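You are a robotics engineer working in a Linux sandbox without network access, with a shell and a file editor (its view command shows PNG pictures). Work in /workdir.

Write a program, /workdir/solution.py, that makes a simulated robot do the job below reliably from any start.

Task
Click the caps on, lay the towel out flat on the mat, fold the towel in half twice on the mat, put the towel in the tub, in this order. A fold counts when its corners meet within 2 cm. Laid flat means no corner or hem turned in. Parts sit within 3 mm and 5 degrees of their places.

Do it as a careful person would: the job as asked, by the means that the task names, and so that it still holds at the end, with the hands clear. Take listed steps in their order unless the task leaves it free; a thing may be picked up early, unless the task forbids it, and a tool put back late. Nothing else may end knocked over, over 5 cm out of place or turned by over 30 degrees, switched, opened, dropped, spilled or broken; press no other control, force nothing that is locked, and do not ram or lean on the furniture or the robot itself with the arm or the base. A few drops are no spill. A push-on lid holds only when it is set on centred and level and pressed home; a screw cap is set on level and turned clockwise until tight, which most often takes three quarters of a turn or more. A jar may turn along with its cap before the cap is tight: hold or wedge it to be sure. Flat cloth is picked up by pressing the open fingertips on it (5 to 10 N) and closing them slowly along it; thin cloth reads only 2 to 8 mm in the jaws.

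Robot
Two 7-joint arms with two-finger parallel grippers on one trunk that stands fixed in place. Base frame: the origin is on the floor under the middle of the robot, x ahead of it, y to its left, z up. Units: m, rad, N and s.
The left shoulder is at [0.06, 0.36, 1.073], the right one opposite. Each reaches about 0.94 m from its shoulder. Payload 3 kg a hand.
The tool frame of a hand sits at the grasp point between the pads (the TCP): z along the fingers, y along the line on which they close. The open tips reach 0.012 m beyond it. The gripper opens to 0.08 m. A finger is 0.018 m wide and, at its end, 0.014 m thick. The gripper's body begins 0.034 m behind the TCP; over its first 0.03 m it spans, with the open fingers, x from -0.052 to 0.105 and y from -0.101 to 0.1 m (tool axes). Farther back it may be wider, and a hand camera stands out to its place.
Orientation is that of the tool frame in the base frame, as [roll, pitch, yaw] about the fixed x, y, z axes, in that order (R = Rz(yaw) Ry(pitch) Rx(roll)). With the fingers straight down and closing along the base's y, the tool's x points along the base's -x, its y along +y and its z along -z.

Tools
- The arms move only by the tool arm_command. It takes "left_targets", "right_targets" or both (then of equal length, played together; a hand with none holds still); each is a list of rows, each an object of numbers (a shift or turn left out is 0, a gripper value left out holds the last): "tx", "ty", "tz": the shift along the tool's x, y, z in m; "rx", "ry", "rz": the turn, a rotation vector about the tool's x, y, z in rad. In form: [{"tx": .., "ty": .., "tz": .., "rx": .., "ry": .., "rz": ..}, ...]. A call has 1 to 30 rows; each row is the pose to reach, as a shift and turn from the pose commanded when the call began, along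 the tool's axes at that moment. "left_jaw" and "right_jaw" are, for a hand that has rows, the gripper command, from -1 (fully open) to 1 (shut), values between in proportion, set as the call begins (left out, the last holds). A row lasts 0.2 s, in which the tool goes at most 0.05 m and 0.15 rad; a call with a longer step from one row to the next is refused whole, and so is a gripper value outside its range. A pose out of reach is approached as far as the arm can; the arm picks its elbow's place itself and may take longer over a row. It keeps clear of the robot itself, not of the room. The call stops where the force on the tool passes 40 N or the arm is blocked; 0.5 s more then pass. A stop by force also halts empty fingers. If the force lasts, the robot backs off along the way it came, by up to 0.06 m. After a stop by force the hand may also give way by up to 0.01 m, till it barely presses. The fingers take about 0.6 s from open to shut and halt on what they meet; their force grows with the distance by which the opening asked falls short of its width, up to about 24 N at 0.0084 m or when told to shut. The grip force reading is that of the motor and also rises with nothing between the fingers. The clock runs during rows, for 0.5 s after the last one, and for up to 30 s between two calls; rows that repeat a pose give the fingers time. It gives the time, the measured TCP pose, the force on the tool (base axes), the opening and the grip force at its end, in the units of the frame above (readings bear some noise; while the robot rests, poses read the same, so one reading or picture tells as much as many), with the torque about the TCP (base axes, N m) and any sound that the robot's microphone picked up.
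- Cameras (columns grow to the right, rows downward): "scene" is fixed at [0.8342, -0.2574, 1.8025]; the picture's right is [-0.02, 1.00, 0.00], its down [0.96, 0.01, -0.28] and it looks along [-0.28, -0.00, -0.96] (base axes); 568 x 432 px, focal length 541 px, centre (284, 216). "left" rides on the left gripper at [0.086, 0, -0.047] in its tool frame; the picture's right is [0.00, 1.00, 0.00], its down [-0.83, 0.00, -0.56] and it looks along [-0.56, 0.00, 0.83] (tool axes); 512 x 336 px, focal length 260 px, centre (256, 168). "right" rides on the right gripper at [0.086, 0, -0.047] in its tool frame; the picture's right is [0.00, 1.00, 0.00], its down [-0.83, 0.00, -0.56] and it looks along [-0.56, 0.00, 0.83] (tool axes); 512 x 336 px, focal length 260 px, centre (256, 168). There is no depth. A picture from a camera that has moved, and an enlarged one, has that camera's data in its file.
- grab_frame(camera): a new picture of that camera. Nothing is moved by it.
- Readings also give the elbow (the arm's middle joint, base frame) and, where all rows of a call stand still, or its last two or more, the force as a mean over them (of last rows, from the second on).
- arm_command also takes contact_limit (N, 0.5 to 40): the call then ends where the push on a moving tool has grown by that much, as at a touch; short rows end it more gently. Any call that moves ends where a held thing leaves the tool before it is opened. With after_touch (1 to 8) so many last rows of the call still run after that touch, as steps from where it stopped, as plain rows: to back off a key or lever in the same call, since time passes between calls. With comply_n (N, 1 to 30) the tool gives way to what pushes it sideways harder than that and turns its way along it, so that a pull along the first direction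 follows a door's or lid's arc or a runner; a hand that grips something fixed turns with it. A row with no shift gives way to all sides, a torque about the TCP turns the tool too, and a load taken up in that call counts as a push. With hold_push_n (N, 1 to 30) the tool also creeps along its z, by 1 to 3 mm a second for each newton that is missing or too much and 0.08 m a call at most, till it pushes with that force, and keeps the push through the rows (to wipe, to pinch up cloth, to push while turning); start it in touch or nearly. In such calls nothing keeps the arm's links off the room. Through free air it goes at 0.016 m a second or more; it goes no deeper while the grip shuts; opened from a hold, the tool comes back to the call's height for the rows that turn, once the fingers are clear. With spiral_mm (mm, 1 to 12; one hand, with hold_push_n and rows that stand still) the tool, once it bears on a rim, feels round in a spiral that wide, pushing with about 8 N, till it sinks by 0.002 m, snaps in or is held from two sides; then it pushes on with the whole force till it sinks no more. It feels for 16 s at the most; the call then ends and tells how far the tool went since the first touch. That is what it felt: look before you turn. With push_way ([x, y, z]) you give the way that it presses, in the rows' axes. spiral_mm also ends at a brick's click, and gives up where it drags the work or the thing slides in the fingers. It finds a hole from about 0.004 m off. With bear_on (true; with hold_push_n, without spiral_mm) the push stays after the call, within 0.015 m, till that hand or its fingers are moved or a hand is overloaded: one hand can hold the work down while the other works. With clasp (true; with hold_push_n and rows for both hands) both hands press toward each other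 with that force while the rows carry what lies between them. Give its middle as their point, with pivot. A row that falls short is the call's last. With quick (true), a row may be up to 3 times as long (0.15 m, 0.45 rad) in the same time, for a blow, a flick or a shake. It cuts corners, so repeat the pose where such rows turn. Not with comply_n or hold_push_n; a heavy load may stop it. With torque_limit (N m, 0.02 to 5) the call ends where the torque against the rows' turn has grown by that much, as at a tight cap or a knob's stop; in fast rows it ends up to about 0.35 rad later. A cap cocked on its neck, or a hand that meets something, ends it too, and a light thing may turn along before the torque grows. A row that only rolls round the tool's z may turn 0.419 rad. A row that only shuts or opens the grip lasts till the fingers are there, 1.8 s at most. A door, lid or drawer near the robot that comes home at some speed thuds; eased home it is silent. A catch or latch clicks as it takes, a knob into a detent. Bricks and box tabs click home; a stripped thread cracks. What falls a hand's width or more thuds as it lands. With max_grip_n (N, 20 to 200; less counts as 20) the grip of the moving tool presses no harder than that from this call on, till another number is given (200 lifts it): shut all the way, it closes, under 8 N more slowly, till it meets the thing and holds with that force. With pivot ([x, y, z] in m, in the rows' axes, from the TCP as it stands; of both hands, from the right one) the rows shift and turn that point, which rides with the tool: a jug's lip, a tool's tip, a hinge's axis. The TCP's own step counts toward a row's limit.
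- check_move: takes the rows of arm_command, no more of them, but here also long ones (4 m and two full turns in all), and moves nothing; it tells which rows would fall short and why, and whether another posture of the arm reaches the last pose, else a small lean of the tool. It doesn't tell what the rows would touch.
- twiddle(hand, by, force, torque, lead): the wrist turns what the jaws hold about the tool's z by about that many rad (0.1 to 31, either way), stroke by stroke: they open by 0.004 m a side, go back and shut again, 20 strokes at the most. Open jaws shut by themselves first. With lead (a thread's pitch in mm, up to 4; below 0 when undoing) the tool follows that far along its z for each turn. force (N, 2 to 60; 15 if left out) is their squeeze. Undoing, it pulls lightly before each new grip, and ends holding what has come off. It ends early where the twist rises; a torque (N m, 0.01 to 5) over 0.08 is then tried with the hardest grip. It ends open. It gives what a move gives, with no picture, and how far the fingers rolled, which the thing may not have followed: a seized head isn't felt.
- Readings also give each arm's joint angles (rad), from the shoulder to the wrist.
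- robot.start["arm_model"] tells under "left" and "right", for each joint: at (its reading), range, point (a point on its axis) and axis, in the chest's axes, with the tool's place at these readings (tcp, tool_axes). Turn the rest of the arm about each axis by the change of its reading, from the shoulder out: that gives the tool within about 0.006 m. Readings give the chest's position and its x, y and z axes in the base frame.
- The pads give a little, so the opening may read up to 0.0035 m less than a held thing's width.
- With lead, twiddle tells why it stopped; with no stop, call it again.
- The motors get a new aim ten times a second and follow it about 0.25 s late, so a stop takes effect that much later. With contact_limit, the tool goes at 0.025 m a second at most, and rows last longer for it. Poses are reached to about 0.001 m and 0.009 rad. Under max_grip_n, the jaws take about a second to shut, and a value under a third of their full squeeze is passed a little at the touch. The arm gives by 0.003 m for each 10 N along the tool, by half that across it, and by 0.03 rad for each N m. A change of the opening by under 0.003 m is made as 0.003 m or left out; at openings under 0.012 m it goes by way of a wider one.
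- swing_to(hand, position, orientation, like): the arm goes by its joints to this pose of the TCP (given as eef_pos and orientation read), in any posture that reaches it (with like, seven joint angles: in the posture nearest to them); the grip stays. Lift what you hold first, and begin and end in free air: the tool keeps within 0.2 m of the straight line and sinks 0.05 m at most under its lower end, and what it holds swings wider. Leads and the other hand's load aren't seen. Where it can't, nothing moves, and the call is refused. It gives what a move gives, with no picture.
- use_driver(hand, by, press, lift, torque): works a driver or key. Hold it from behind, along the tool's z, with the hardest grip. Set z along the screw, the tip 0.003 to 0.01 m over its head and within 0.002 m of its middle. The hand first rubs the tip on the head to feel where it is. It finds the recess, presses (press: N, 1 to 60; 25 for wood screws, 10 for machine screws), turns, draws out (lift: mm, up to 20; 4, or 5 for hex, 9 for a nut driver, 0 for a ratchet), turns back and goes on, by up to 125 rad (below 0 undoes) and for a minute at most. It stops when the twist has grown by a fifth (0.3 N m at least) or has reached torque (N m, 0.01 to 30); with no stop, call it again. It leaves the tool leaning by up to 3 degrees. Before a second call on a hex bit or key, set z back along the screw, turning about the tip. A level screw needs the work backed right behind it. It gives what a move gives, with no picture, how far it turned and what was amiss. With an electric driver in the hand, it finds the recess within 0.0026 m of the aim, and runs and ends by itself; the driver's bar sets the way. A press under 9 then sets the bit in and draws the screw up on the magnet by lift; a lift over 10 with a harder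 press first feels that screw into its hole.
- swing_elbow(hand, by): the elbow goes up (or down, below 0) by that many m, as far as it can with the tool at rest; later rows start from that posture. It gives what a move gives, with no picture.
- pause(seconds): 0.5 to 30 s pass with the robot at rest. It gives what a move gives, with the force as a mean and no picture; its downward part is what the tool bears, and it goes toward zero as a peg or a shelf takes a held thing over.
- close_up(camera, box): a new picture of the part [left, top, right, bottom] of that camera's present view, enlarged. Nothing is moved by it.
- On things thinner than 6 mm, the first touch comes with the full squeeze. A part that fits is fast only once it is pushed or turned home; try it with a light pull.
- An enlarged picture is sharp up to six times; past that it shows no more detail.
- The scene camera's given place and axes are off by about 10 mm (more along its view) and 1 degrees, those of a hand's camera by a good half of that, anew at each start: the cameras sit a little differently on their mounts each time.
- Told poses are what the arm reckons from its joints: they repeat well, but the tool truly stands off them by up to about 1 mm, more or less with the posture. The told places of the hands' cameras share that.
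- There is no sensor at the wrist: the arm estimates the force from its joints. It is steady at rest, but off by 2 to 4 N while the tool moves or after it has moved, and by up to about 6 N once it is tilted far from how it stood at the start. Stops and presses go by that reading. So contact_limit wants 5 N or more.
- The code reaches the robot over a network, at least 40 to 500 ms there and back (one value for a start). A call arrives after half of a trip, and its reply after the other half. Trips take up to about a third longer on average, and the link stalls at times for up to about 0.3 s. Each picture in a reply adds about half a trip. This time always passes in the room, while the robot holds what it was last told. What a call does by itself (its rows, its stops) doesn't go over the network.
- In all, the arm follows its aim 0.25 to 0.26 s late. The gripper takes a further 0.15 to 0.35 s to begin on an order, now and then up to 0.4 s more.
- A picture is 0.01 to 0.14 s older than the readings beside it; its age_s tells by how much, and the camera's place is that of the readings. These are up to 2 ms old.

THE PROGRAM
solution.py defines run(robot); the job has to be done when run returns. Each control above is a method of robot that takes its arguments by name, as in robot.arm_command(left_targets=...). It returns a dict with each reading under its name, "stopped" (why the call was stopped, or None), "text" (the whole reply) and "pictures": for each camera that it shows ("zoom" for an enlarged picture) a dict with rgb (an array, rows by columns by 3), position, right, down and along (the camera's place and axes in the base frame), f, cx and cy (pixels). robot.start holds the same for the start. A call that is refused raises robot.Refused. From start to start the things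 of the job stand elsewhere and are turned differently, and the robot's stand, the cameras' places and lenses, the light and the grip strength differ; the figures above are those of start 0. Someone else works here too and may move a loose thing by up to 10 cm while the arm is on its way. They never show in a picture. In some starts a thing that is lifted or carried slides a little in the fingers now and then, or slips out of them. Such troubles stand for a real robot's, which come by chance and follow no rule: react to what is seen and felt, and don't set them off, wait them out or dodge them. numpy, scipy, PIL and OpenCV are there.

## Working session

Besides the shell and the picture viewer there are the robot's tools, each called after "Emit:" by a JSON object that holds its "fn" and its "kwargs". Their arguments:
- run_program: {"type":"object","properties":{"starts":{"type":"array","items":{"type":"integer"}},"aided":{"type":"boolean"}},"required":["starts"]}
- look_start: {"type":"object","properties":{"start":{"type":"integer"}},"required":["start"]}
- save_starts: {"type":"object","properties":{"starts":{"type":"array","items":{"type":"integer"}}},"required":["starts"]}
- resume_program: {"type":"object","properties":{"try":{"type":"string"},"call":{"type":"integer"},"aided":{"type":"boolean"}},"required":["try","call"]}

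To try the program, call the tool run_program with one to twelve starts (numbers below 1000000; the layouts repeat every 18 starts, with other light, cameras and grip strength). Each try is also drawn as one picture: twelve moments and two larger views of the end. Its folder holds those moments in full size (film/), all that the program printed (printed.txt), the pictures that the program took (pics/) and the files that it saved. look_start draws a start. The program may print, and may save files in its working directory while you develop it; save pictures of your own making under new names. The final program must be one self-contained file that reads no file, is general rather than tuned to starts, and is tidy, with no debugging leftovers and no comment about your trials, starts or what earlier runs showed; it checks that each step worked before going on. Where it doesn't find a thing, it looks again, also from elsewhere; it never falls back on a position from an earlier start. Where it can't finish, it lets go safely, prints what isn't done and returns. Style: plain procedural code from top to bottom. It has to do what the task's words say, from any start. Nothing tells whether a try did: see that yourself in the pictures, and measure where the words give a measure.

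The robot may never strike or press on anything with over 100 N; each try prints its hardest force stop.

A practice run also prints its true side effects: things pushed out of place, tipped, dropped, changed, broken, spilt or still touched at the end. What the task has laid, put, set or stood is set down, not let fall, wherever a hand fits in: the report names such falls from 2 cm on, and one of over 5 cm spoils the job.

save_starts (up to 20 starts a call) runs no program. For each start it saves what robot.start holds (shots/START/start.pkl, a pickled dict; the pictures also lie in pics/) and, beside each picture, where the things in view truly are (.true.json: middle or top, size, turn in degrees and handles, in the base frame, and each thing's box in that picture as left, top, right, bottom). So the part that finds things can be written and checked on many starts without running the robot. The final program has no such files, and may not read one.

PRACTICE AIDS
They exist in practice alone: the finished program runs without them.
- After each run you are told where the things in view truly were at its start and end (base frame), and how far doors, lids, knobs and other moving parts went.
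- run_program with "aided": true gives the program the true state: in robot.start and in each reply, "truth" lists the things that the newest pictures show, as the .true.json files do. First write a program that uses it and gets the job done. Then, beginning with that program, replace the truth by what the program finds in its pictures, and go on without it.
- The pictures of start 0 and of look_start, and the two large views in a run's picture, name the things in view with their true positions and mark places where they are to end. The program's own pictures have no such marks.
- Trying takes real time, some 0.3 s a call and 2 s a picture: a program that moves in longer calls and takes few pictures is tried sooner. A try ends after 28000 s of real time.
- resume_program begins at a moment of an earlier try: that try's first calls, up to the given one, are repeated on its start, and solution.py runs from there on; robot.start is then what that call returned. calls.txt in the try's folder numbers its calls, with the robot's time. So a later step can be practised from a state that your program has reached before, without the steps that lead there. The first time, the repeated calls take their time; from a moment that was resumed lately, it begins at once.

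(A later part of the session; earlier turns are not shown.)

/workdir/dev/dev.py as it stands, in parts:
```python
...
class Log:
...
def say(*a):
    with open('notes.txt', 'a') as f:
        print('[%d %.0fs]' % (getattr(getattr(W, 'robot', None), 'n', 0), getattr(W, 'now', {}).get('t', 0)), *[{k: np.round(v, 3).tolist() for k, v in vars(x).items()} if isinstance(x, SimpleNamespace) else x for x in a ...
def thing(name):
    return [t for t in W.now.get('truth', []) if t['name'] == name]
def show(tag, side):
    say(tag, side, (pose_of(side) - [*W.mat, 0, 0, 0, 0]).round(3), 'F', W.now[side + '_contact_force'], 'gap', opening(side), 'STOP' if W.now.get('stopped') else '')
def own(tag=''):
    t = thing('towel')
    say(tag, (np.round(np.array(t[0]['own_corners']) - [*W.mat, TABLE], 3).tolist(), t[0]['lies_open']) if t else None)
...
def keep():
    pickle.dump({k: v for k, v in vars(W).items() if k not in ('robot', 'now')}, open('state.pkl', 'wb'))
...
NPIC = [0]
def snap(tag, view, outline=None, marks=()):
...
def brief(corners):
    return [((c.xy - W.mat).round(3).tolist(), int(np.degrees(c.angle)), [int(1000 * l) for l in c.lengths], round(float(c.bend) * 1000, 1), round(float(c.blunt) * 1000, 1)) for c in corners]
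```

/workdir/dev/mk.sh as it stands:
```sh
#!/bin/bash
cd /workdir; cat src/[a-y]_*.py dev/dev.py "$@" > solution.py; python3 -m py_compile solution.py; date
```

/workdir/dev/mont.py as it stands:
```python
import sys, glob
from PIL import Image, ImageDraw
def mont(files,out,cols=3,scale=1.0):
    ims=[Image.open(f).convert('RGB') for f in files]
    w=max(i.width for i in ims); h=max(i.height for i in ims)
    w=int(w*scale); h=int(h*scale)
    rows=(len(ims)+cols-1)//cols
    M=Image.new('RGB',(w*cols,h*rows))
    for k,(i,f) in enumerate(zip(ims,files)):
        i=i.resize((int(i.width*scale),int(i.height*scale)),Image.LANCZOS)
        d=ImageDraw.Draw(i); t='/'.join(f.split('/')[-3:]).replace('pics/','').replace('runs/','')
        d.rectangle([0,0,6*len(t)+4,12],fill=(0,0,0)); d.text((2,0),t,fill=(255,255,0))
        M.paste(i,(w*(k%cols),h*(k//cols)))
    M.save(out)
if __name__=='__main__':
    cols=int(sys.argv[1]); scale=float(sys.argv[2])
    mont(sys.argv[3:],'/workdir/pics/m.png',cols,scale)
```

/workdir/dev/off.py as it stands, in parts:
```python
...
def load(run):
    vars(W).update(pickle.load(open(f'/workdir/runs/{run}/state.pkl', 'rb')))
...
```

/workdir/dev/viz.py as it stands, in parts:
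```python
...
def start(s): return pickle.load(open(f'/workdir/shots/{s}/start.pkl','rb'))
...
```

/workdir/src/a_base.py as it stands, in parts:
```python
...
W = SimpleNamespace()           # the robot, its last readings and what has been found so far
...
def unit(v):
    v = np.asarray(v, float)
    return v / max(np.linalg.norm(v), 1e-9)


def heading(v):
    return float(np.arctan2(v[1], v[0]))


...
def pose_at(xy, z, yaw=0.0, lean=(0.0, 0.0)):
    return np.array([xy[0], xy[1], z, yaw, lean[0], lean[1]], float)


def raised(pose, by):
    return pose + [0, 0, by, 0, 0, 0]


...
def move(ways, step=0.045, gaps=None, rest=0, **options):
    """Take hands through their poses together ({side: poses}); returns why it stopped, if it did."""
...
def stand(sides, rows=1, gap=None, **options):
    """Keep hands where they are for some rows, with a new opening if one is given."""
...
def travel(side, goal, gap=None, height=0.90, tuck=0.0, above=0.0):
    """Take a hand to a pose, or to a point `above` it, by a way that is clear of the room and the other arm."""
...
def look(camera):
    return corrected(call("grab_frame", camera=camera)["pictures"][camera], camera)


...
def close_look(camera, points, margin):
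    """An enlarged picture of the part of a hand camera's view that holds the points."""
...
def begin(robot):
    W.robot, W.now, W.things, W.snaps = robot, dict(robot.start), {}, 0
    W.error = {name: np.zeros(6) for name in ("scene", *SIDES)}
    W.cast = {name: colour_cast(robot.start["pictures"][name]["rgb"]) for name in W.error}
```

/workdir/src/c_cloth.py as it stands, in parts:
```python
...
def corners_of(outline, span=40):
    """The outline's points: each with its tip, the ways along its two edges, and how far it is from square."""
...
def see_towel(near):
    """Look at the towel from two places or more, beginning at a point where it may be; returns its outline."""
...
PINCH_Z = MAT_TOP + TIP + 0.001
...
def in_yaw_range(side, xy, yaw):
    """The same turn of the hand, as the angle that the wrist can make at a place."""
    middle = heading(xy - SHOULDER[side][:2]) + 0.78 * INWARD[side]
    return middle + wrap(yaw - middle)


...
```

Emit:
{"fn": "run_program", "kwargs": {"starts": [0,1,2,9,13,15], "aided": true}}

```text
start 0: the program ran to its end; ended at 162 s after 94 calls; force stops 0; side effects: none; picture: runs/014_start0/film.png
truly, at the start (base frame, m): glue manifold middle [0.608, -0.524, 0.763], turned 174.0 degrees; yellow port cap middle [0.719, -0.497, 0.749], turned -79.0 degrees; yellow port cap middle [0.585, -0.6, 0.749], turned -129.0 degrees; yellow port cap middle [0.468, -0.465, 0.749], turned 120.0 degrees; yellow port cap middle [0.453, -0.558, 0.749], turned -37.0 degrees; towel middle [0.77, 0.027, 0.756], its own corners [[0.745, 0.028, 0.741], [0.714, -0.04, 0.756], [0.729, 0.003, 0.777], [0.832, 0.138, 0.741]], 28% lying open; mat top [0.64, -0.255, 0.741], turned -90.0 degrees; tub middle [0.54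, 0.07, 0.765], turned -90.0 degrees; burnt screen middle [0.89, -0.095, 0.765], turned -90.0 degrees; new screen middle [0.875, -0.155, 0.765], turned -90.0 degrees; screen retainer middle [0.92, -0.035, 0.745], turned -90.0 degrees
truly, at the end (base frame, m): glue manifold middle [0.608, -0.524, 0.763], turned 174.0 degrees; yellow port cap middle [0.719, -0.497, 0.749], turned -79.0 degrees; yellow port cap middle [0.585, -0.6, 0.749], turned -129.0 degrees; yellow port cap middle [0.468, -0.465, 0.749], turned 120.0 degrees; yellow port cap middle [0.453, -0.558, 0.749], turned -37.0 degrees; towel middle [0.661, -0.226, 0.746], its own corners [[0.485, -0.215, 0.745], [0.686, -0.41, 0.742], [0.603, -0.234, 0.742], [0.701, -0.035, 0.741]], 69% lying open; mat top [0.64, -0.255, 0.741], turned -90.0 degrees; tub top [0.54, 0.07, 0.744], turned -90.0 degrees; tub middle [0.54, 0.07, 0.765], turned -90.0 degrees; filter bell middle [0.885, -0.395, 0.777], turned -90.0 degrees; glue filter base middle [0.895, -0.27, 0.803], turned -90.0 degrees; new screen middle [0.875, -0.155, 0.765], turned -90.0 degrees; scrap tray middle [0.82, -0.525, 0.755], turned -90.0 degrees

start 1: the program crashed; ended at 130 s after 76 calls; force stops 0; side effects: shop towel on the floor; picture: runs/014_start1/film.png
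truly, at the start (base frame, m): glue manifold middle [0.603, -0.413, 0.763], turned -91.0 degrees; yellow port cap middle [0.523, -0.399, 0.749], turned -16.0 degrees; yellow port cap middle [0.415, -0.439, 0.749], turned 48.0 degrees; yellow port cap middle [0.362, -0.449, 0.749], turned -148.0 degrees; yellow port cap middle [0.371, -0.409, 0.749], turned 178.0 degrees; towel middle [0.683, 0.158, 0.756], its own corners [[0.659, 0.152, 0.741], [0.666, 0.093, 0.78], [0.669, 0.089, 0.774], [0.68, 0.276, 0.741]], 28% lying open; mat top [0.54, -0.155, 0.741], turned -90.0 degrees; tub top [0.44, 0.17, 0.744], turned -90.0 degrees; tub middle [0.44, 0.17, 0.765], turned -90.0 degrees; scrap tray middle [0.72, -0.425, 0.755], turned -90.0 degrees; filter bell middle [0.785, -0.295, 0.777], turned -90.0 degrees; black thumb nut middle [0.815, -0.36, 0.749], turned -90.0 degrees; rubber stamp middle [0.49, 0.455, 0.918], turned -90.0 degrees; burnt screen middle [0.79, 0.005, 0.765], turned -90.0 degrees; new screen middle [0.775, -0.055, 0.765], turned -90.0 degrees; test record slip middle [0.375, 0.44, 0.881], its own corners [[0.325, 0.474, 0.88], [0.325, 0.406, 0.881], [0.425, 0.406, 0.88], [0.425, 0.474, 0.88]], 100% lying open
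truly, at the end (base frame, m): glue manifold middle [0.603, -0.413, 0.763], turned -91.0 degrees; yellow port cap middle [0.523, -0.399, 0.749], turned -16.0 degrees; yellow port cap middle [0.415, -0.439, 0.749], turned 48.0 degrees; yellow port cap middle [0.362, -0.449, 0.749], turned -148.0 degrees; yellow port cap middle [0.371, -0.409, 0.749], turned 178.0 degrees; mat top [0.54, -0.155, 0.741], turned -90.0 degrees; tub top [0.434, 0.171, 0.744], turned -89.0 degrees; test record slip middle [0.375, 0.44, 0.881], its own corners [[0.325, 0.474, 0.88], [0.325, 0.406, 0.881], [0.425, 0.406, 0.88], [0.425, 0.474, 0.88]], 100% lying open; rubber stamp middle [0.49, 0.455, 0.918], turned -90.0 degrees; tub middle [0.434, 0.171, 0.765], turned -89.0 degrees; ink pad middle [0.485, 0.555, 0.886], turned -88.0 degrees; bronze bush middle [0.59, 0.535, 0.912], slid to 0.0 (shut 0.0, open 0.01); stem guide block middle [0.59, 0.535, 0.895], turned -96.0 degrees; filter bell middle [0.785, -0.295, 0.777], turned -90.0 degrees; press lever middle [0.788, 0.49, 1.164], turned to -0.0 degrees (shut 0.0, open 105.0)
truly, parts that move: press lever turns from 0 (shut) to 105 (open) degrees: -0 at the start, -0 to -0 on the way, -0 at the end; bronze bush slides from 0 (shut) to 10 (open) mm: 0 at the start, 0 to 0 on the way, 0 at the end
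Traceback (most recent call last):
  File "solution.py", line 1046, in run
    outline = see_towel(W.towel); W.towel = outline.mean(0)
  File "solution.py", line 856, in see_towel
    raise Unfinished("the towel was not found")
<run_path>.Unfinished: the towel was not found

start 2: the program ran to its end; ended at 158 s after 91 calls; force stops 0; side effects: none; picture: runs/014_start2/film.png
truly, at the start (base frame, m): glue manifold middle [0.472, -0.353, 0.764], turned -76.0 degrees; yellow port cap middle [0.345, -0.493, 0.749], turned -166.0 degrees; yellow port cap middle [0.463, -0.461, 0.749], turned 159.0 degrees; yellow port cap middle [0.516, -0.494, 0.749], turned -116.0 degrees; yellow port cap middle [0.598, -0.404, 0.749], turned 155.0 degrees; towel middle [0.661, 0.234, 0.758], its own corners [[0.644, 0.229, 0.741], [0.655, 0.162, 0.757], [0.633, 0.174, 0.763], [0.666, 0.358, 0.741]], 26% lying open; mat top [0.54, -0.155, 0.741], turned -90.0 degrees; tub top [0.44, 0.17, 0.744], turned -90.0 degrees; tub middle [0.44, 0.17, 0.765], turned -90.0 degrees; scrap tray middle [0.72, -0.425, 0.755], turned -90.0 degrees; filter bell middle [0.785, -0.295, 0.777], turned -90.0 degrees
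truly, at the end (base frame, m): glue manifold middle [0.472, -0.353, 0.764], turned -76.0 degrees; yellow port cap middle [0.345, -0.493, 0.749], turned -166.0 degrees; yellow port cap middle [0.463, -0.461, 0.749], turned 159.0 degrees; yellow port cap middle [0.516, -0.494, 0.749], turned -116.0 degrees; yellow port cap middle [0.598, -0.404, 0.749], turned 155.0 degrees; towel middle [0.358, -0.06, 0.754], its own corners [[0.369, -0.268, 0.746], [0.373, -0.062, 0.747], [0.314, 0.05, 0.792], [0.319, -0.052, 0.741]], 27% lying open; mat top [0.54, -0.155, 0.741], turned -90.0 degrees; tub top [0.44, 0.17, 0.744], turned -90.0 degrees; test record slip middle [0.375, 0.44, 0.881], its own corners [[0.325, 0.474, 0.88], [0.325, 0.406, 0.881], [0.425, 0.406, 0.88], [0.425, 0.474, 0.88]], 100% lying open; tub middle [0.44, 0.17, 0.765], turned -90.0 degrees

start 9: the program ran to its end; ended at 104 s after 59 calls; force stops 1, the hardest at 40 N; side effects: none; picture: runs/014_start9/film.png
truly, at the start (base frame, m): glue manifold middle [0.58, -0.519, 0.763], turned -151.0 degrees; yellow port cap middle [0.47, -0.557, 0.749], turned -110.0 degrees; yellow port cap middle [0.372, -0.393, 0.749], turned 66.0 degrees; yellow port cap middle [0.572, -0.432, 0.749], turned -64.0 degrees; yellow port cap middle [0.418, -0.428, 0.749], turned 24.0 degrees; towel middle [0.69, 0.085, 0.755], its own corners [[0.668, 0.085, 0.741], [0.657, 0.012, 0.749], [0.654, 0.031, 0.752], [0.738, 0.179, 0.741]], 27% lying open; mat top [0.59, -0.205, 0.741], turned -90.0 degrees; tub top [0.49, 0.12, 0.744], turned -90.0 degrees; tub middle [0.49, 0.12, 0.765], turned -90.0 degrees; test record slip middle [0.425, 0.39, 0.881], its own corners [[0.375, 0.424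, 0.88], [0.375, 0.356, 0.881], [0.475, 0.356, 0.88], [0.475, 0.424, 0.88]], 100% lying open; rubber stamp middle [0.54, 0.405, 0.918], turned -90.0 degrees; test record slip middle [0.429, 0.462, 0.881], its own corners [[0.379, 0.496, 0.88], [0.379, 0.428, 0.88], [0.479, 0.428, 0.88], [0.479, 0.496, 0.88]], 100% lying open
truly, at the end (base frame, m): glue manifold middle [0.58, -0.519, 0.763], turned -151.0 degrees; yellow port cap middle [0.47, -0.557, 0.749], turned -110.0 degrees; yellow port cap middle [0.572, -0.432, 0.749], turned -64.0 degrees; yellow port cap middle [0.418, -0.428, 0.749], turned 24.0 degrees; towel middle [0.666, -0.183, 0.744], its own corners [[0.593, -0.307, 0.744], [0.618, -0.351, 0.742], [0.571, -0.059, 0.742], [0.633, -0.028, 0.742]], 54% lying open; mat top [0.59, -0.205, 0.741], turned -90.0 degrees; tub top [0.49, 0.12, 0.744], turned -90.0 degrees; test record slip middle [0.425, 0.39, 0.881], its own corners [[0.375, 0.424, 0.88], [0.375, 0.356, 0.881], [0.475, 0.356, 0.88], [0.475, 0.424, 0.88]], 100% lying open; rubber stamp middle [0.54, 0.405, 0.918], turned -90.0 degrees; test record slip middle [0.429, 0.462, 0.881], its own corners [[0.379, 0.496, 0.88], [0.379, 0.428, 0.88], [0.479, 0.428, 0.88], [0.479, 0.496, 0.88]], 100% lying open; tub middle [0.49, 0.12, 0.765], turned -90.0 degrees; filter bell middle [0.835, -0.345, 0.777], turned -90.0 degrees; test record slip middle [0.425, 0.534, 0.881], its own corners [[0.375, 0.568, 0.88], [0.375, 0.5, 0.88], [0.475, 0.5, 0.88], [0.475, 0.568, 0.88]], 100% lying open; glue filter base middle [0.845, -0.22, 0.803], turned -90.0 degrees; new screen middle [0.825, -0.105, 0.765], turned -90.0 degrees; scrap tray middle [0.77, -0.475, 0.755], turned -90.0 degrees

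start 13: the program ran to its end; ended at 146 s after 100 calls; force stops 1, the hardest at 47 N; side effects: none; picture: runs/014_start13/film.png
truly, at the start (base frame, m): glue manifold middle [0.59, -0.35, 0.764], turned -138.0 degrees; yellow port cap middle [0.32, -0.457, 0.749], turned -133.0 degrees; yellow port cap middle [0.409, -0.379, 0.749], turned -95.0 degrees; yellow port cap middle [0.572, -0.497, 0.749], turned -169.0 degrees; yellow port cap middle [0.487, -0.389, 0.749], turned -4.0 degrees; towel middle [0.668, 0.179, 0.756], its own corners [[0.645, 0.176, 0.741], [0.628, 0.117, 0.767], [0.646, 0.11, 0.758], [0.714, 0.3, 0.741]], 31% lying open; mat top [0.54, -0.155, 0.741], turned -90.0 degrees; tub top [0.44, 0.17, 0.744], turned -90.0 degrees; burnt screen middle [0.79, 0.005, 0.765], turned -90.0 degrees; new screen middle [0.775, -0.055, 0.765], turned -90.0 degrees; scrap tray middle [0.72, -0.425, 0.755], turned -90.0 degrees; tub middle [0.44, 0.17, 0.765], turned -90.0 degrees; screen retainer middle [0.82, 0.065, 0.745], turned -90.0 degrees; glue filter base middle [0.795, -0.17, 0.803], turned -90.0 degrees; filter bell middle [0.785, -0.295, 0.777], turned -90.0 degrees
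truly, at the end (base frame, m): glue manifold middle [0.59, -0.35, 0.764], turned -138.0 degrees; yellow port cap middle [0.32, -0.457, 0.749], turned -133.0 degrees; yellow port cap middle [0.409, -0.379, 0.749], turned -95.0 degrees; yellow port cap middle [0.572, -0.497, 0.749], turned -169.0 degrees; yellow port cap middle [0.487, -0.389, 0.749], turned -4.0 degrees; towel middle [0.32, -0.147, 0.749], its own corners [[0.336, -0.118, 0.744], [0.29, -0.307, 0.754], [0.301, -0.193, 0.752], [0.351, 0.04, 0.741]], 35% lying open; mat top [0.54, -0.155, 0.741], turned -90.0 degrees; tub top [0.44, 0.17, 0.744], turned -90.0 degrees; test record slip middle [0.375, 0.44, 0.881], its own corners [[0.325, 0.474, 0.88], [0.325, 0.406, 0.881], [0.425, 0.406, 0.88], [0.425, 0.474, 0.88]], 100% lying open; rubber stamp middle [0.49, 0.455, 0.918], turned -90.0 degrees; tub middle [0.44, 0.17, 0.765], turned -90.0 degrees; press lever middle [0.788, 0.49, 1.164], turned to -0.0 degrees (shut 0.0, open 105.0)
truly, parts that move: press lever turns from 0 (shut) to 105 (open) degrees: -0 at the start, -0 to -0 on the way, -0 at the end

start 15: the program ran to its end; ended at 177 s after 92 calls; force stops 1, the hardest at 40 N; side effects: none; picture: runs/014_start15/film.png
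truly, at the start (base frame, m): glue manifold middle [0.549, -0.657, 0.763], turned 98.0 degrees; yellow port cap middle [0.64, -0.639, 0.749], turned -30.0 degrees; yellow port cap middle [0.411, -0.626, 0.749], turned -138.0 degrees; yellow port cap middle [0.359, -0.708, 0.749], turned -63.0 degrees; yellow port cap middle [0.471, -0.627, 0.749], turned 5.0 degrees; towel middle [0.711, -0.031, 0.755], its own corners [[0.69, -0.037, 0.741], [0.692, -0.111, 0.743], [0.672, -0.082, 0.761], [0.751, 0.063, 0.741]], 28% lying open; mat top [0.54, -0.355, 0.741], turned -90.0 degrees; tub top [0.44, -0.03, 0.744], turned -90.0 degrees; rubber stamp middle [0.49, 0.255, 0.918], turned -90.0 degrees; tub middle [0.44, -0.03, 0.765], turned -90.0 degrees; test record slip middle [0.375, 0.24, 0.881], its own corners [[0.325, 0.274, 0.88], [0.325, 0.206, 0.881], [0.425, 0.206, 0.88], [0.425, 0.274, 0.88]], 100% lying open; stem guide block middle [0.59, 0.335, 0.895], turned -96.0 degrees; scrap tray middle [0.72, -0.625, 0.755], turned -90.0 degrees; filter bell middle [0.785, -0.495, 0.777], turned -90.0 degrees; burnt screen middle [0.79, -0.195, 0.765], turned -90.0 degrees; screen retainer middle [0.82, -0.135, 0.745], turned -90.0 degrees
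truly, at the end (base frame, m): glue manifold middle [0.549, -0.657, 0.763], turned 98.0 degrees; yellow port cap middle [0.64, -0.639, 0.749], turned -30.0 degrees; yellow port cap middle [0.411, -0.626, 0.749], turned -138.0 degrees; yellow port cap middle [0.359, -0.708, 0.749], turned -63.0 degrees; yellow port cap middle [0.471, -0.627, 0.749], turned 5.0 degrees; towel middle [0.555, -0.363, 0.743], its own corners [[0.435, -0.518, 0.742], [0.694, -0.462, 0.753], [0.682, -0.196, 0.742], [0.406, -0.256, 0.742]], 97% lying open; mat top [0.54, -0.355, 0.741], turned -90.0 degrees; tub top [0.439, -0.029, 0.744], turned -90.0 degrees; rubber stamp middle [0.49, 0.255, 0.918], turned -90.0 degrees; test record slip middle [0.375, 0.24, 0.881], its own corners [[0.325, 0.274, 0.88], [0.325, 0.206, 0.881], [0.425, 0.206, 0.88], [0.425, 0.274, 0.88]], 100% lying open; test record slip middle [0.379, 0.312, 0.881], its own corners [[0.329, 0.346, 0.88], [0.329, 0.278, 0.88], [0.429, 0.278, 0.88], [0.429, 0.346, 0.88]], 100% lying open; stem guide block middle [0.59, 0.335, 0.895], turned -96.0 degrees; tub middle [0.439, -0.029, 0.765], turned -90.0 degrees; filter bell middle [0.785, -0.495, 0.777], turned -90.0 degrees; glue filter base middle [0.795, -0.37, 0.803], turned -90.0 degrees; scrap tray middle [0.72, -0.625, 0.755], turned -90.0 degrees
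```

```bash
cd /workdir; for s in 0 1 2 9 13 15; do echo == $s; grep -vE "AREA|again|\] +\(\[" runs/014_start$s/notes.txt | cut -c1-150 | sed 's/  */ /g' ; done; python3 dev/mont.py 4 0.48 runs/014_start*/s0*.jpg
```

```text
== 0
[14 19s] pinch left [0.19 0.37 0.755 0.608 0.171 0.111] F [0.4, 0.3, 6.9] gap 0.0027 
[35 63s] pinch left [ 0.125 0.387 0.755 -0.357 -0.183 0.059] F [-0.1, -1.9, 7.5] gap 0.0027 
[43 76s] pinch right [ 0.059 0.055 0.754 -0.086 0.007 0.003] F [1.4, 2.7, 5.8] gap 0.0024 
[46 85s] taut left [-0.2 0.211 1.071 -0.173 0.001 -0.004] F [-0.3, -4.6, -0.6] gap 0.0031 STOP
[46 85s] taut right [-0.201 -0.172 1.069 0.098 -0.001 0.008] F [0.9, 5.1, 1.4] gap 0.0024 STOP
[46 85s] span 0.37890894478975023
[47 85s] hang ([[-0.259, 0.022, 0.18], [-0.2, -0.172, 0.316], [-0.134, 0.022, 0.174], [-0.206, 0.213, 0.317]], 0.48)
[70 125s] pinch left [-0.087 0.024 0.756 -1.858 0.057 0.187] F [-2.6, -3.6, 5.7] gap 0.002 
[71 126s] tight way -0.04731979912469905
[76 133s] ODD ['right hand out of reach, approached as far as the arm can: row 8 (row 8: the arm would m
[77 135s] ODD stopped in row 1 (right hand): the arm was blocked; the commanded pose is now the measured []
[78 136s] ODD stopped in row 1 (left hand): the arm was blocked (arm near the other arm); the commanded []
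[78 138s] pinch right [ 0.081 -0.132 0.755 0.049 -0.004 0.001] F [0.9, 1.7, 0.8] gap 0.0126 STOP
[80 139s] ODD ['left hand out of reach, approached as far as the arm can: row 1 (row 1: the arm would me
[81 143s] taut left [-0.083 0.042 0.773 -1.859 0.047 0.145] F [2.5, -2.4, -0.6] gap 0.002 STOP
[81 143s] taut right [ 0.093 -0.125 0.798 0.049 -0.005 0.003] F [-0.4, 0.6, 1.2] gap 0.0027 STOP
[81 143s] span 0.2403211206588575
[82 143s] hang ([[-0.079, 0.056, 0.024], [0.095, -0.125, 0.045], [-0.037, 0.02, 0.002], [0.07, 0.227, 0.001]], 0.56)
[83 143s] ODD ['left hand out of reach, approached as far as the arm can: row 3 (row 3: the arm would me
[86 152s] tight way -0.010101598914813242
== 1
[14 18s] pinch left [ 0.146 0.413 0.756 0.332 -0.568 -0.199] F [-1.3, 0.4, 5.8] gap 0.0025 
[20 36s] tight way 0.004186499685124842
[22 40s] tight way -0.013282416502557088
[26 46s] tight way -0.012972907480970759
[38 68s] pinch left [ 0.114 0.388 0.756 -0.177 -0.79 0.143] F [-1.6, -0.8, 6.6] gap 0.0041 
[46 82s] pinch right [0.15 0.112 0.756 0.737 0.145 0.134] F [2.1, -1.3, 7.7] gap 0.002 
[49 91s] taut left [-0.201 0.173 1.069 -0.311 -0.003 0.001] F [-1.6, -1.4, 1.0] gap 0.0038 STOP
[49 91s] taut right [-0.199 -0.133 1.069 0.606 -0.001 0.006] F [1.6, 0.8, -0.8] gap 0.002 STOP
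[49 91s] span 0.30150695573096203
[50 91s] hang ([[-0.226, -0.029, 0.235], [-0.2, -0.17, 0.25], [-0.221, 0.057, 0.12], [-0.197, 0.171, 0.318]], 0.22)
[51 91s] ODD stopped in row 2 (right hand): the arm was blocked; the commanded pose is now the measured []
[53 94s] ODD stopped in row 4 (right hand): the arm was blocked (forearm on something outside); the com []
[54 98s] tight way -0.0035146151145329235
== 2
[14 17s] pinch left [ 0.142 0.318 0.759 0.198 -0.583 -0.111] F [0.4, -0.7, 7.9] gap 0.0034 
[21 39s] tight way -0.012565964770440061
[25 45s] tight way -0.011965848123425108
[31 56s] tight way -0.0277976324330411
[38 67s] pinch left [ 0.146 0.396 0.758 -0.625 -0.489 0.346] F [1.0, 0.1, 8.1] gap 0.0074 
[46 83s] pinch right [ 0.032 0.165 0.755 -0.556 0.004 -0.002] F [-0.6, -0.5, 7.1] gap 0.0 
[49 87s] tight way -0.003977057505145876
[59 103s] tight way 0.00471649223942049
[66 116s] pinch left [ 0.121 0.414 0.757 -0.173 -0.787 0.131] F [0.9, -2.4, 7.1] gap 0.004 
[74 129s] pinch right [ 0.021 0.149 0.754 -0.531 0.005 -0.001] F [1.9, 3.7, 6.9] gap 0.0019 
[76 130s] ODD stopped in row 20 (right hand): the arm was blocked (forearm on something outside); the co []
[77 140s] taut left [-0.17 0.216 1.071 0.149 0.006 0.009] F [0.0, -6.5, -0.6] gap 0.0044 STOP
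[77 140s] taut right [-0.18 -0.128 1.067 -0.203 -0.001 0.007] F [0.3, 4.6, 1.1] gap 0.0019 STOP
[77 140s] span 0.3399710598291664
[78 140s] hang ([[-0.186, -0.126, 0.328], [-0.147, 0.077, 0.206], [-0.186, 0.208, 0.303], [-0.147, 0.086, 0.147]], 0.14)
[79 140s] ODD stopped in row 3 (right hand): the arm was blocked (forearm on something outside); the com []
[82 147s] tight way -0.005452604307704376
== 9
[7 7s] tight way -0.005634686703567569
[14 18s] pinch left [ 0.196 0.33 0.755 1.021 -0.103 -0.17 ] F [2.6, -0.8, 6.7] gap 0.0019 
[17 26s] ODD stopped in row 18 (left hand): the force on the tool passed its limit at 40 N (the reading []
[19 33s] tight way -0.0298254430825451
[35 60s] pinch left [ 0.164 0.334 0.757 -0.816 -0.14 0.144] F [0.3, -1.1, 6.3] gap 0.0026 
[43 73s] pinch right [0.073 0.104 0.756 0.391 0.003 0.005] F [-1.0, 2.4, 6.8] gap 0.0086 
[46 81s] taut left [-0.2 0.149 1.07 -0.454 0.001 0. ] F [0.1, -5.0, 0.4] gap 0.0026 STOP
[46 81s] taut right [-0.2 -0.106 1.071 0.754 0.003 -0.006] F [0.1, 3.9, 0.2] gap 0.0029 STOP
[46 81s] span 0.25020167190638226
[47 81s] hang ([[-0.229, -0.104, 0.217], [-0.18, -0.135, 0.231], [-0.201, 0.147, 0.183], [-0.188, 0.168, 0.253]], 0.2)
== 13
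[14 16s] pinch left [ 0.173 0.434 0.756 -0.097 -0.391 0.042] F [-1.3, 0.8, 8.4] gap 0.0028 
[21 34s] tight way -0.010770662972818017
[25 40s] tight way -0.010524087696388375
[37 60s] pinch left [ 0.135 0.377 0.757 -0.503 -0.527 0.285] F [0.4, -0.2, 6.3] gap 0.0035 
[45 72s] pinch right [0.121 0.093 0.756 1.049 0.096 0.17 ] F [-1.3, -1.3, 2.5] gap 0.0021 
[47 73s] ODD stopped in row 18 (right hand): the arm was blocked; the commanded pose is now the measure []
[48 79s] taut left [-0.183 0.166 1.069 -0.458 0.005 -0.001] F [1.5, 0.4, -0.8] gap 0.0035 STOP
[48 79s] taut right [-0.183 -0.105 1.065 1.096 0.007 0.014] F [-1.8, -0.5, 0.0] gap 0.0021 STOP
[48 79s] span 0.26732804867908516
[49 79s] hang ([[-0.196, 0.063, 0.095], [-0.24, -0.12, 0.294], [-0.193, -0.024, 0.246], [-0.183, 0.168, 0.308]], 0.23)
[50 79s] ODD stopped in row 3 (right hand): the arm was blocked; the commanded pose is now the measured []
[52 82s] ODD stopped in row 4 (right hand): the arm was blocked (forearm on something outside); the com []
[53 86s] tight way -0.0035886582663035987
[64 99s] tight way -0.02908747823974345
[64 99s] REFUSED it found no way there; nothing moved
[65 99s] ODD ['left hand out of reach, approached as far as the arm can: row 12 (row 12: the arm would 
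[66 103s] ODD ['left hand out of reach, approached as far as the arm can: row 1 (row 1: the arm would me
[68 105s] ODD ['left hand out of reach, approached as far as the arm can: row 1 (row 1: the arm would me
[69 106s] ODD ['left hand out of reach, approached as far as the arm can: row 2 (row 2: the arm would me
[70 107s] ODD ['left hand out of reach, approached as far as the arm can: row 1 (row 1: the arm would me
[72 112s] pinch left [-0.183 -0.057 0.869 -0.167 -0.525 0.098] F [-0.2, 0.2, 1.3] gap 0.0 
[75 116s] tight way -0.011340595336892054
[76 116s] ODD stopped in row 4 (left hand): the force on the tool passed its limit at 47 N (the readings []
[76 117s] REFUSED it found no way there; nothing moved
[78 120s] tight way -0.011652785947750346
[82 125s] tight way -0.013489689518905178
[92 141s] tight way 0.006674330482603366
[95 144s] tight way -3.0292537353537874e-08
== 15
[14 19s] pinch left [ 0.219 0.413 0.755 0.203 -0.189 -0.045] F [-0.4, -0.6, 6.9] gap 0.0027 
[18 30s] ODD stopped in row 18 (left hand): the force on the tool passed its limit at 40 N (the reading []
[20 38s] tight way -0.009879000659096072
[36 66s] pinch left [ 0.079 0.336 0.757 0.146 -0.595 -0.091] F [-0.5, 0.9, 6.1] gap 0.0027 
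[44 81s] pinch right [ 0.008 0.175 0.755 1.87 0.002 -0.001] F [2.1, -1.8, 6.1] gap 0.003 
[47 90s] taut left [-0.2 0.111 1.071 0.588 -0.001 -0.002] F [-0.7, -3.1, -0.6] gap 0.0027 STOP
[47 90s] taut right [-0.202 -0.073 1.069 2.322 0.003 0.005] F [0.5, 1.7, -0.2] gap 0.003 STOP
[47 90s] span 0.18012259502842123
[48 90s] hang ([[-0.192, -0.093, 0.314], [-0.173, -0.106, 0.077], [-0.186, 0.169, 0.1], [-0.183, 0.121, 0.336]], 0.17)
[51 98s] tight way -0.014496708426018818
[58 110s] POSTURE [-0.06 -0.01 -0. 2.08 -0.02 1.36 -0.06] [ 0.16 -0.01 -0.22 2.08 -0.02 1.36 -0.05]
[68 130s] pinch left [-0.077 0.159 0.758 -1.722 0.093 0.588] F [0.6, -2.6, 6.3] gap 0.0019 
[69 131s] tight way -0.03126611037933513
[76 145s] pinch right [-0.087 -0.099 0.754 -0.802 0.006 0.006] F [0.3, 2.7, 14.5] gap 0.0024 
[79 153s] taut left [-0.199 0.155 1.071 -1.69 0.001 -0.002] F [0.9, -3.4, 0.2] gap 0.0019 STOP
[79 153s] taut right [-0.199 -0.116 1.07 -0.767 0. -0.003] F [0.6, 2.2, 0.0] gap 0.0027 STOP
[79 153s] span 0.26770150901310796
[80 153s] hang ([[-0.126, -0.137, 0.079], [-0.198, -0.118, 0.318], [-0.198, 0.161, 0.329], [-0.177, 0.11, 0.064]], 0.13)
[90 172s] POSTURE [-0.14 -0.04 0. 2.12 -0.04 1.35 -0.12] [ 0.03 -0.04 -0.16 2.12 -0.04 1.36 -0.11]
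```

View /workdir/pics/m.png

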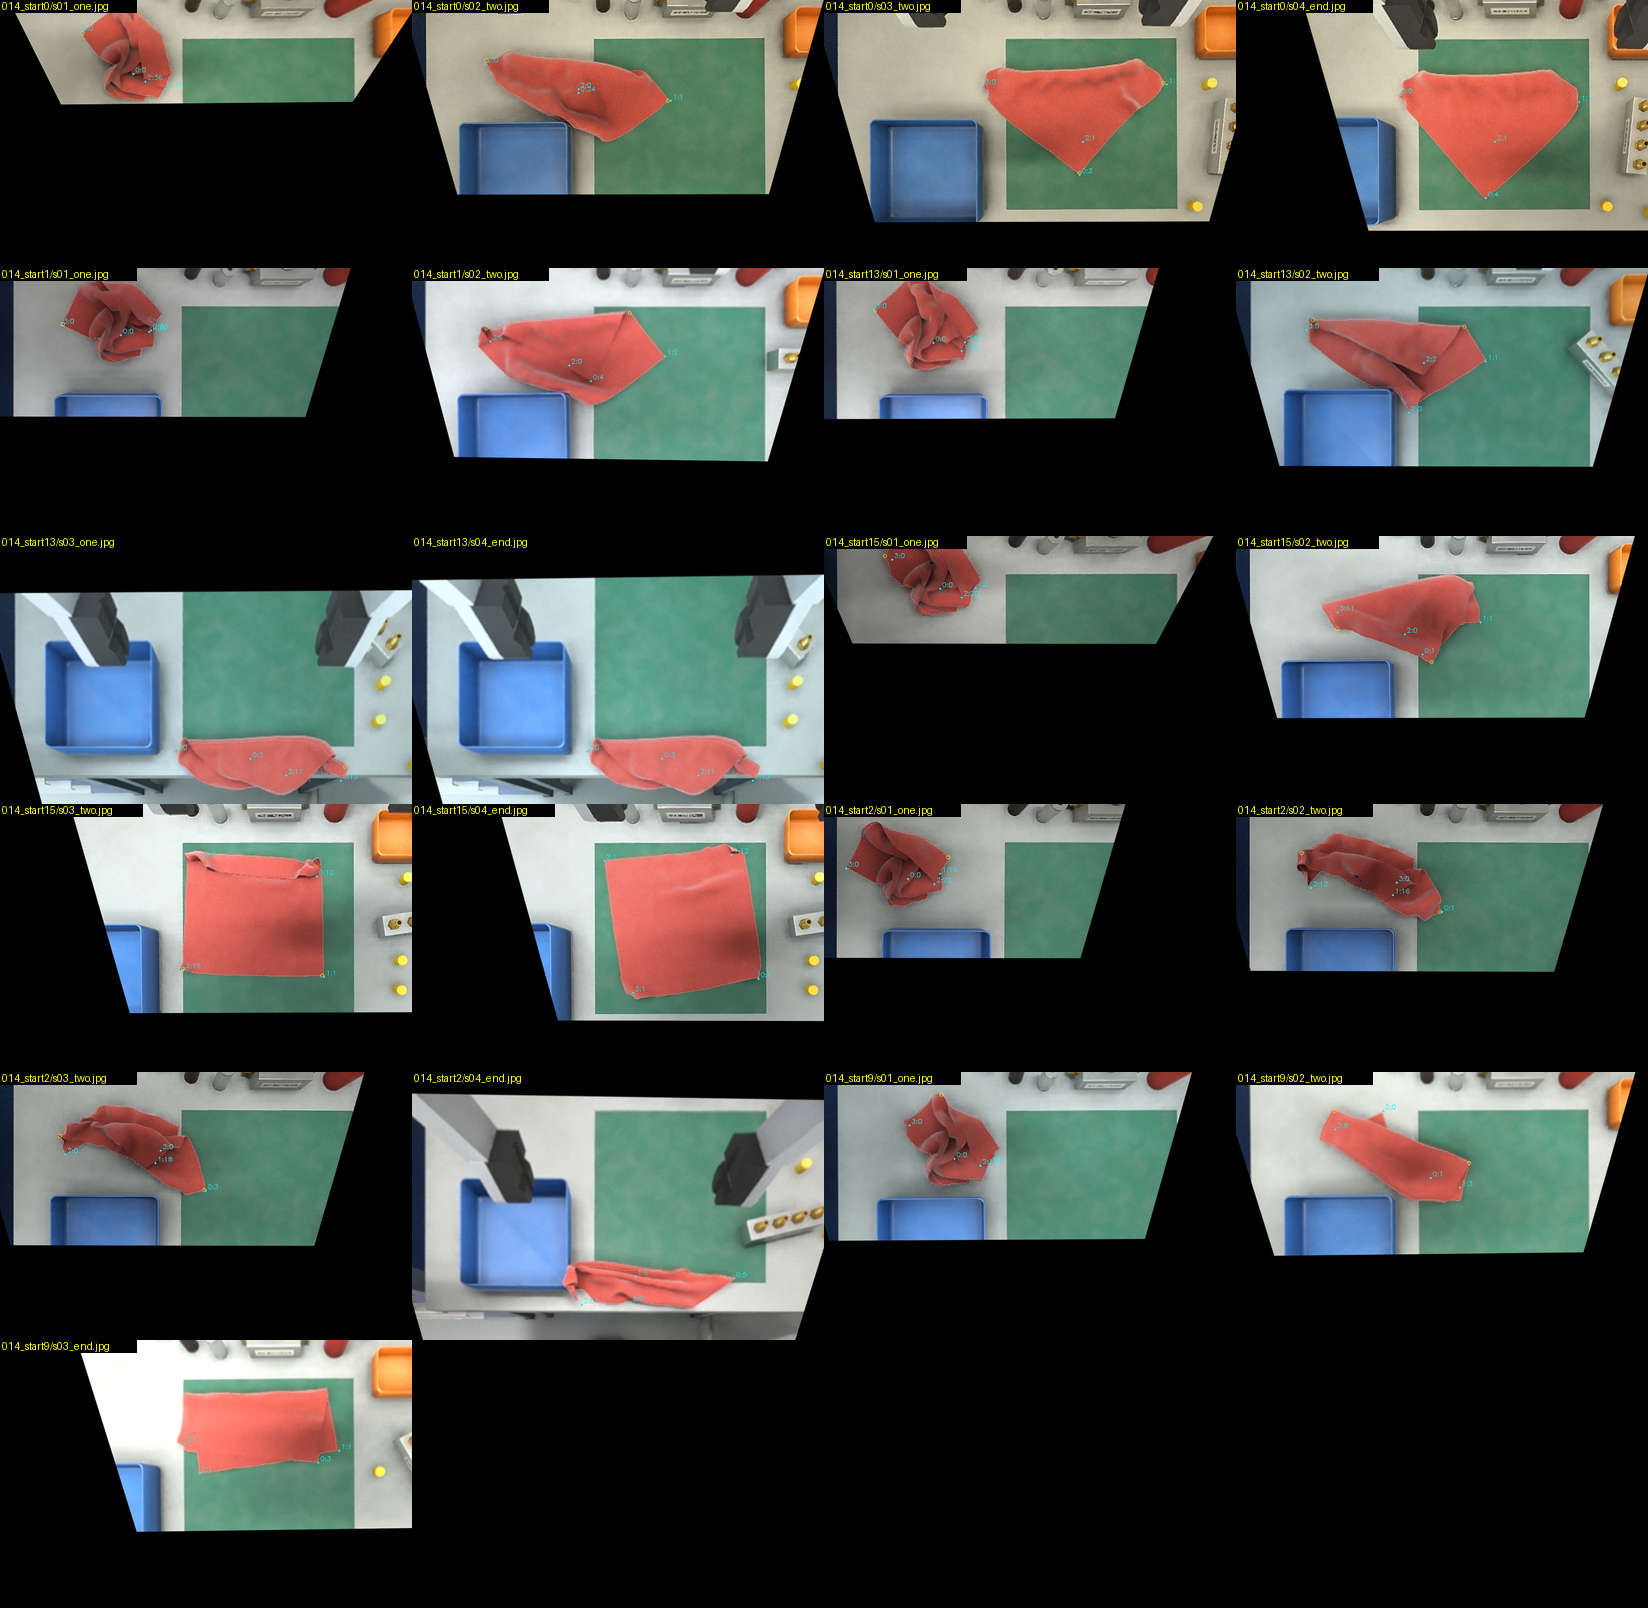

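```bash
cd /workdir && tail -2 runs/014_start15/calls.txt | cut -c1-200; cat >> dev/dev.py <<'EOF'
def resume_begin(robot, run):
    s = int(run.split('start')[1]) % 18
    log = Log(robot); now = dict(robot.start)
    first = json.loads(open(f'/workdir/runs/{run}/log.jsonl').readline())['r']
    log.start = pickle.load(open(f'/workdir/shots/{s}/start.pkl', 'rb'))
    begin(log); W.now.update({k: v for k, v in now.items()})
    vars(W).update(pickle.load(open(f'/workdir/runs/{run}/state.pkl', 'rb')))
def peek(tag, side, xy, half=0.05, z=0.745):
    "enlarged picture round a point"
    v = close_look(side, [[xy[0] + a, xy[1] + b, z] for a in (-half, half) for b in (-half, half)], 2)
    NPIC[0] += 1
    cv2.imwrite('s%02d_%s.jpg' % (NPIC[0], tag), v.rgb[..., ::-1])
    return v
def true_corners():
    return np.array(thing('towel')[0]['own_corners'])
EOF
cat > dev/y2.py <<'EOF'
def run(robot):
    resume_begin(robot, '014_start15')
    look('right'); C = true_corners(); mid = C.mean(0)[:2]; own(); say(thing('towel'))
    for k in range(4):
        inward = unit(mid - C[k, :2]); xy = C[k, :2]
        yaw = in_yaw_range('right', xy, heading(inward) + np.pi / 2)
        if abs(yaw) > 1.6: yaw = in_yaw_range('right', xy, heading(inward) - np.pi / 2)
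        travel('right', pose_at(xy, 0.81, yaw), 0.045, 0.83)
        peek('c%d' % k, 'right', xy, 0.035)
        if k in (1, 3):
            move({'right': pose_at(xy + 0.06 * inward, 0.78, yaw)}, gaps={'right': 0.0})
            move({'right': [pose_at(xy + 0.06 * inward, 0.7575, yaw), pose_at(xy - 0.05 * inward, 0.7575, yaw)]}, step=0.012); show('brushed', 'right')
            move({'right': pose_at(xy - 0.05 * inward, 0.81, yaw)}, gaps={'right': 0.045}); move({'right': pose_at(xy, 0.81, yaw)})
            peek('b%d' % k, 'right', xy, 0.035); own()
    for k, (d, gap) in ((2, (0.018, 0.045)), (0, (0.012, 0.03))):
        C = true_corners(); inward = unit(mid - C[k, :2]); xy = C[k, :2] + d * inward
        yaw = in_yaw_range('right', xy, heading(inward) + np.pi / 2)
        if abs(yaw) > 1.6: yaw = in_yaw_range('right', xy, heading(inward) - np.pi / 2)
        pose = pose_at(xy, PINCH_Z, yaw)
        travel('right', raised(pose, 0.025), gap, 0.83)
        move({'right': raised(pose, -0.01)}, step=0.004, contact_limit=5)
        peek('touch', 'right', xy, 0.03)
        stand(['right'], 3, hold_push_n=7); stand(['right'], 3, 0.0, hold_push_n=7, max_grip_n=20); show('pinch', 'right')
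        peek('pinched', 'right', xy, 0.03); own()
        move({'right': raised(pose, 0.03) + [*(0.01 * inward), 0, 0, 0, 0]}, step=0.02); move({'right': raised(pose, 0.006)}, step=0.02)
        stand(['right'], 2, 0.045); peek('open', 'right', xy, 0.03)
        move({'right': raised(pose, 0.055)}, step=0.02); peek('left', 'right', xy, 0.035); own()
    outline = see_towel(W.mat); snap('end', W.view, outline); say(brief(corners_of(outline))); own()
    keep()
EOF
dev/mk.sh dev/y2.py
```

```text
91 176.9 s arm_command
92 177.2 s grab_frame
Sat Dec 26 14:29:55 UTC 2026
```

Emit:
{"fn": "resume_program", "kwargs": {"try": "014_start15", "call": 92, "aided": true}}

```text
start 15: the program ran to its end; ended at 259 s after 61 calls; force stops 1, the hardest at 40 N; side effects: gf bell was pushed out of place; picture: runs/015_start15/film.png
truly, at the start (base frame, m): glue manifold middle [0.549, -0.657, 0.763], turned 98.0 degrees; yellow port cap middle [0.64, -0.639, 0.749], turned -30.0 degrees; yellow port cap middle [0.411, -0.626, 0.749], turned -138.0 degrees; yellow port cap middle [0.359, -0.708, 0.749], turned -63.0 degrees; yellow port cap middle [0.471, -0.627, 0.749], turned 5.0 degrees; towel middle [0.711, -0.031, 0.755], its own corners [[0.69, -0.037, 0.741], [0.692, -0.111, 0.743], [0.672, -0.082, 0.761], [0.751, 0.063, 0.741]], 28% lying open; mat top [0.54, -0.355, 0.741], turned -90.0 degrees; tub top [0.44, -0.03, 0.744], turned -90.0 degrees; rubber stamp middle [0.49, 0.255, 0.918], turned -90.0 degrees; tub middle [0.44, -0.03, 0.765], turned -90.0 degrees; test record slip middle [0.375, 0.24, 0.881], its own corners [[0.325, 0.274, 0.88], [0.325, 0.206, 0.881], [0.425, 0.206, 0.88], [0.425, 0.274, 0.88]], 100% lying open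; stem guide block middle [0.59, 0.335, 0.895], turned -96.0 degrees; scrap tray middle [0.72, -0.625, 0.755], turned -90.0 degrees; filter bell middle [0.785, -0.495, 0.777], turned -90.0 degrees; burnt screen middle [0.79, -0.195, 0.765], turned -90.0 degrees; screen retainer middle [0.82, -0.135, 0.745], turned -90.0 degrees
truly, at the end (base frame, m): glue manifold middle [0.549, -0.657, 0.763], turned 98.0 degrees; yellow port cap middle [0.64, -0.639, 0.749], turned -30.0 degrees; yellow port cap middle [0.411, -0.626, 0.749], turned -138.0 degrees; yellow port cap middle [0.359, -0.708, 0.749], turned -63.0 degrees; yellow port cap middle [0.471, -0.627, 0.749], turned 5.0 degrees; towel middle [0.549, -0.359, 0.743], its own corners [[0.424, -0.514, 0.742], [0.705, -0.473, 0.759], [0.67, -0.194, 0.75], [0.409, -0.249, 0.742]], 97% lying open; mat top [0.54, -0.355, 0.741], turned -90.0 degrees; tub top [0.439, -0.029, 0.744], turned -90.0 degrees; rubber stamp middle [0.49, 0.255, 0.918], turned -90.0 degrees; test record slip middle [0.375, 0.24, 0.881], its own corners [[0.325, 0.274, 0.88], [0.325, 0.206, 0.881], [0.425, 0.206, 0.88], [0.425, 0.274, 0.88]], 100% lying open; test record slip middle [0.379, 0.312, 0.881], its own corners [[0.329, 0.346, 0.88], [0.329, 0.278, 0.88], [0.429, 0.278, 0.88], [0.429, 0.346, 0.88]], 100% lying open; stem guide block middle [0.59, 0.335, 0.895], turned -96.0 degrees; tub middle [0.439, -0.029, 0.765], turned -90.0 degrees; glue filter base middle [0.795, -0.37, 0.803], turned -90.0 degrees; scrap tray middle [0.72, -0.625, 0.755], turned -90.0 degrees; filter bell middle [0.829, -0.509, 0.777], turned -44.0 degrees
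```

```bash
cd /workdir; cut -c1-520 runs/015_start15/notes.txt; python3 dev/mont.py 5 0.62 runs/015_start15/s*.jpg
```

```text
[1 177s]  ([[-0.105, -0.164, 0.002], [0.154, -0.108, 0.013], [0.142, 0.158, 0.002], [-0.134, 0.098, 0.002]], 0.97)
[1 177s] [{'name': 'towel', 'centre': [0.555, -0.363, 0.743], 'corners': [[0.697, -0.488, 0.743], [0.682, -0.196, 0.742], [0.403, -0.242, 0.742], [0.435, -0.518, 0.742]], 'top_z': 0.756, 'own_corners': [[0.435, -0.518, 0.742], [0.694, -0.462, 0.753], [0.682, -0.196, 0.742], [0.406, -0.256, 0.742]], 'lies_open': 0.97}]
[10 191s] brushed right [ 0.193 -0.138  0.757  0.927 -0.003  0.005] F [0.3, -0.1, -1.0] gap 0.0 
[13 194s]  ([[-0.105, -0.164, 0.002], [0.175, -0.121, 0.019], [0.142, 0.158, 0.002], [-0.134, 0.098, 0.002]], 0.98)
[23 210s] brushed right [-0.176  0.126  0.758  0.96  -0.002 -0.001] F [1.5, -0.6, -2.5] gap 0.0005 
[26 212s]  ([[-0.105, -0.164, 0.002], [0.17, -0.121, 0.019], [0.133, 0.163, 0.002], [-0.133, 0.104, 0.002]], 0.98)
[33 226s] pinch right [ 0.122  0.148  0.754 -0.62  -0.001 -0.001] F [-1.1, -4.0, 7.6] gap 0.0019 
[34 226s]  ([[-0.106, -0.165, 0.002], [0.172, -0.115, 0.019], [0.115, 0.153, 0.015], [-0.132, 0.104, 0.002]], 0.98)
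[40 232s]  ([[-0.106, -0.165, 0.002], [0.172, -0.114, 0.019], [0.132, 0.165, 0.011], [-0.131, 0.106, 0.002]], 0.98)
[47 244s] pinch right [-0.099 -0.155  0.755 -0.644  0.008 -0.001] F [0.4, -0.7, -0.3] gap 0.0019 
[48 244s]  ([[-0.1, -0.154, 0.002], [0.166, -0.118, 0.019], [0.131, 0.161, 0.01], [-0.131, 0.105, 0.002]], 0.97)
[54 250s]  ([[-0.116, -0.16, 0.002], [0.165, -0.119, 0.019], [0.13, 0.16, 0.01], [-0.131, 0.105, 0.002]], 0.97)
[59 255s] POSTURE [-0.13 -0.04  0.    2.13 -0.04  1.35 -0.11] [-0.01 -0.04 -0.12  2.13 -0.04  1.35 -0.11]
[61 258s] [([0.132, 0.161], 93, [292, 60], 1.4, 1.7), ([0.174, -0.118], 95, [284, 79], 1.0, 1.6), ([-0.133, 0.12], 122, [47, 274], 1.7, 1.8), ([-0.115, -0.158], 102, [59, 279], 2.6, 4.2), ([-0.15, 0.087], 145, [206, 42], 1.1, 5.7)]
[61 258s]  ([[-0.116, -0.16, 0.002], [0.165, -0.119, 0.019], [0.13, 0.16, 0.01], [-0.131, 0.105, 0.002]], 0.97)
```

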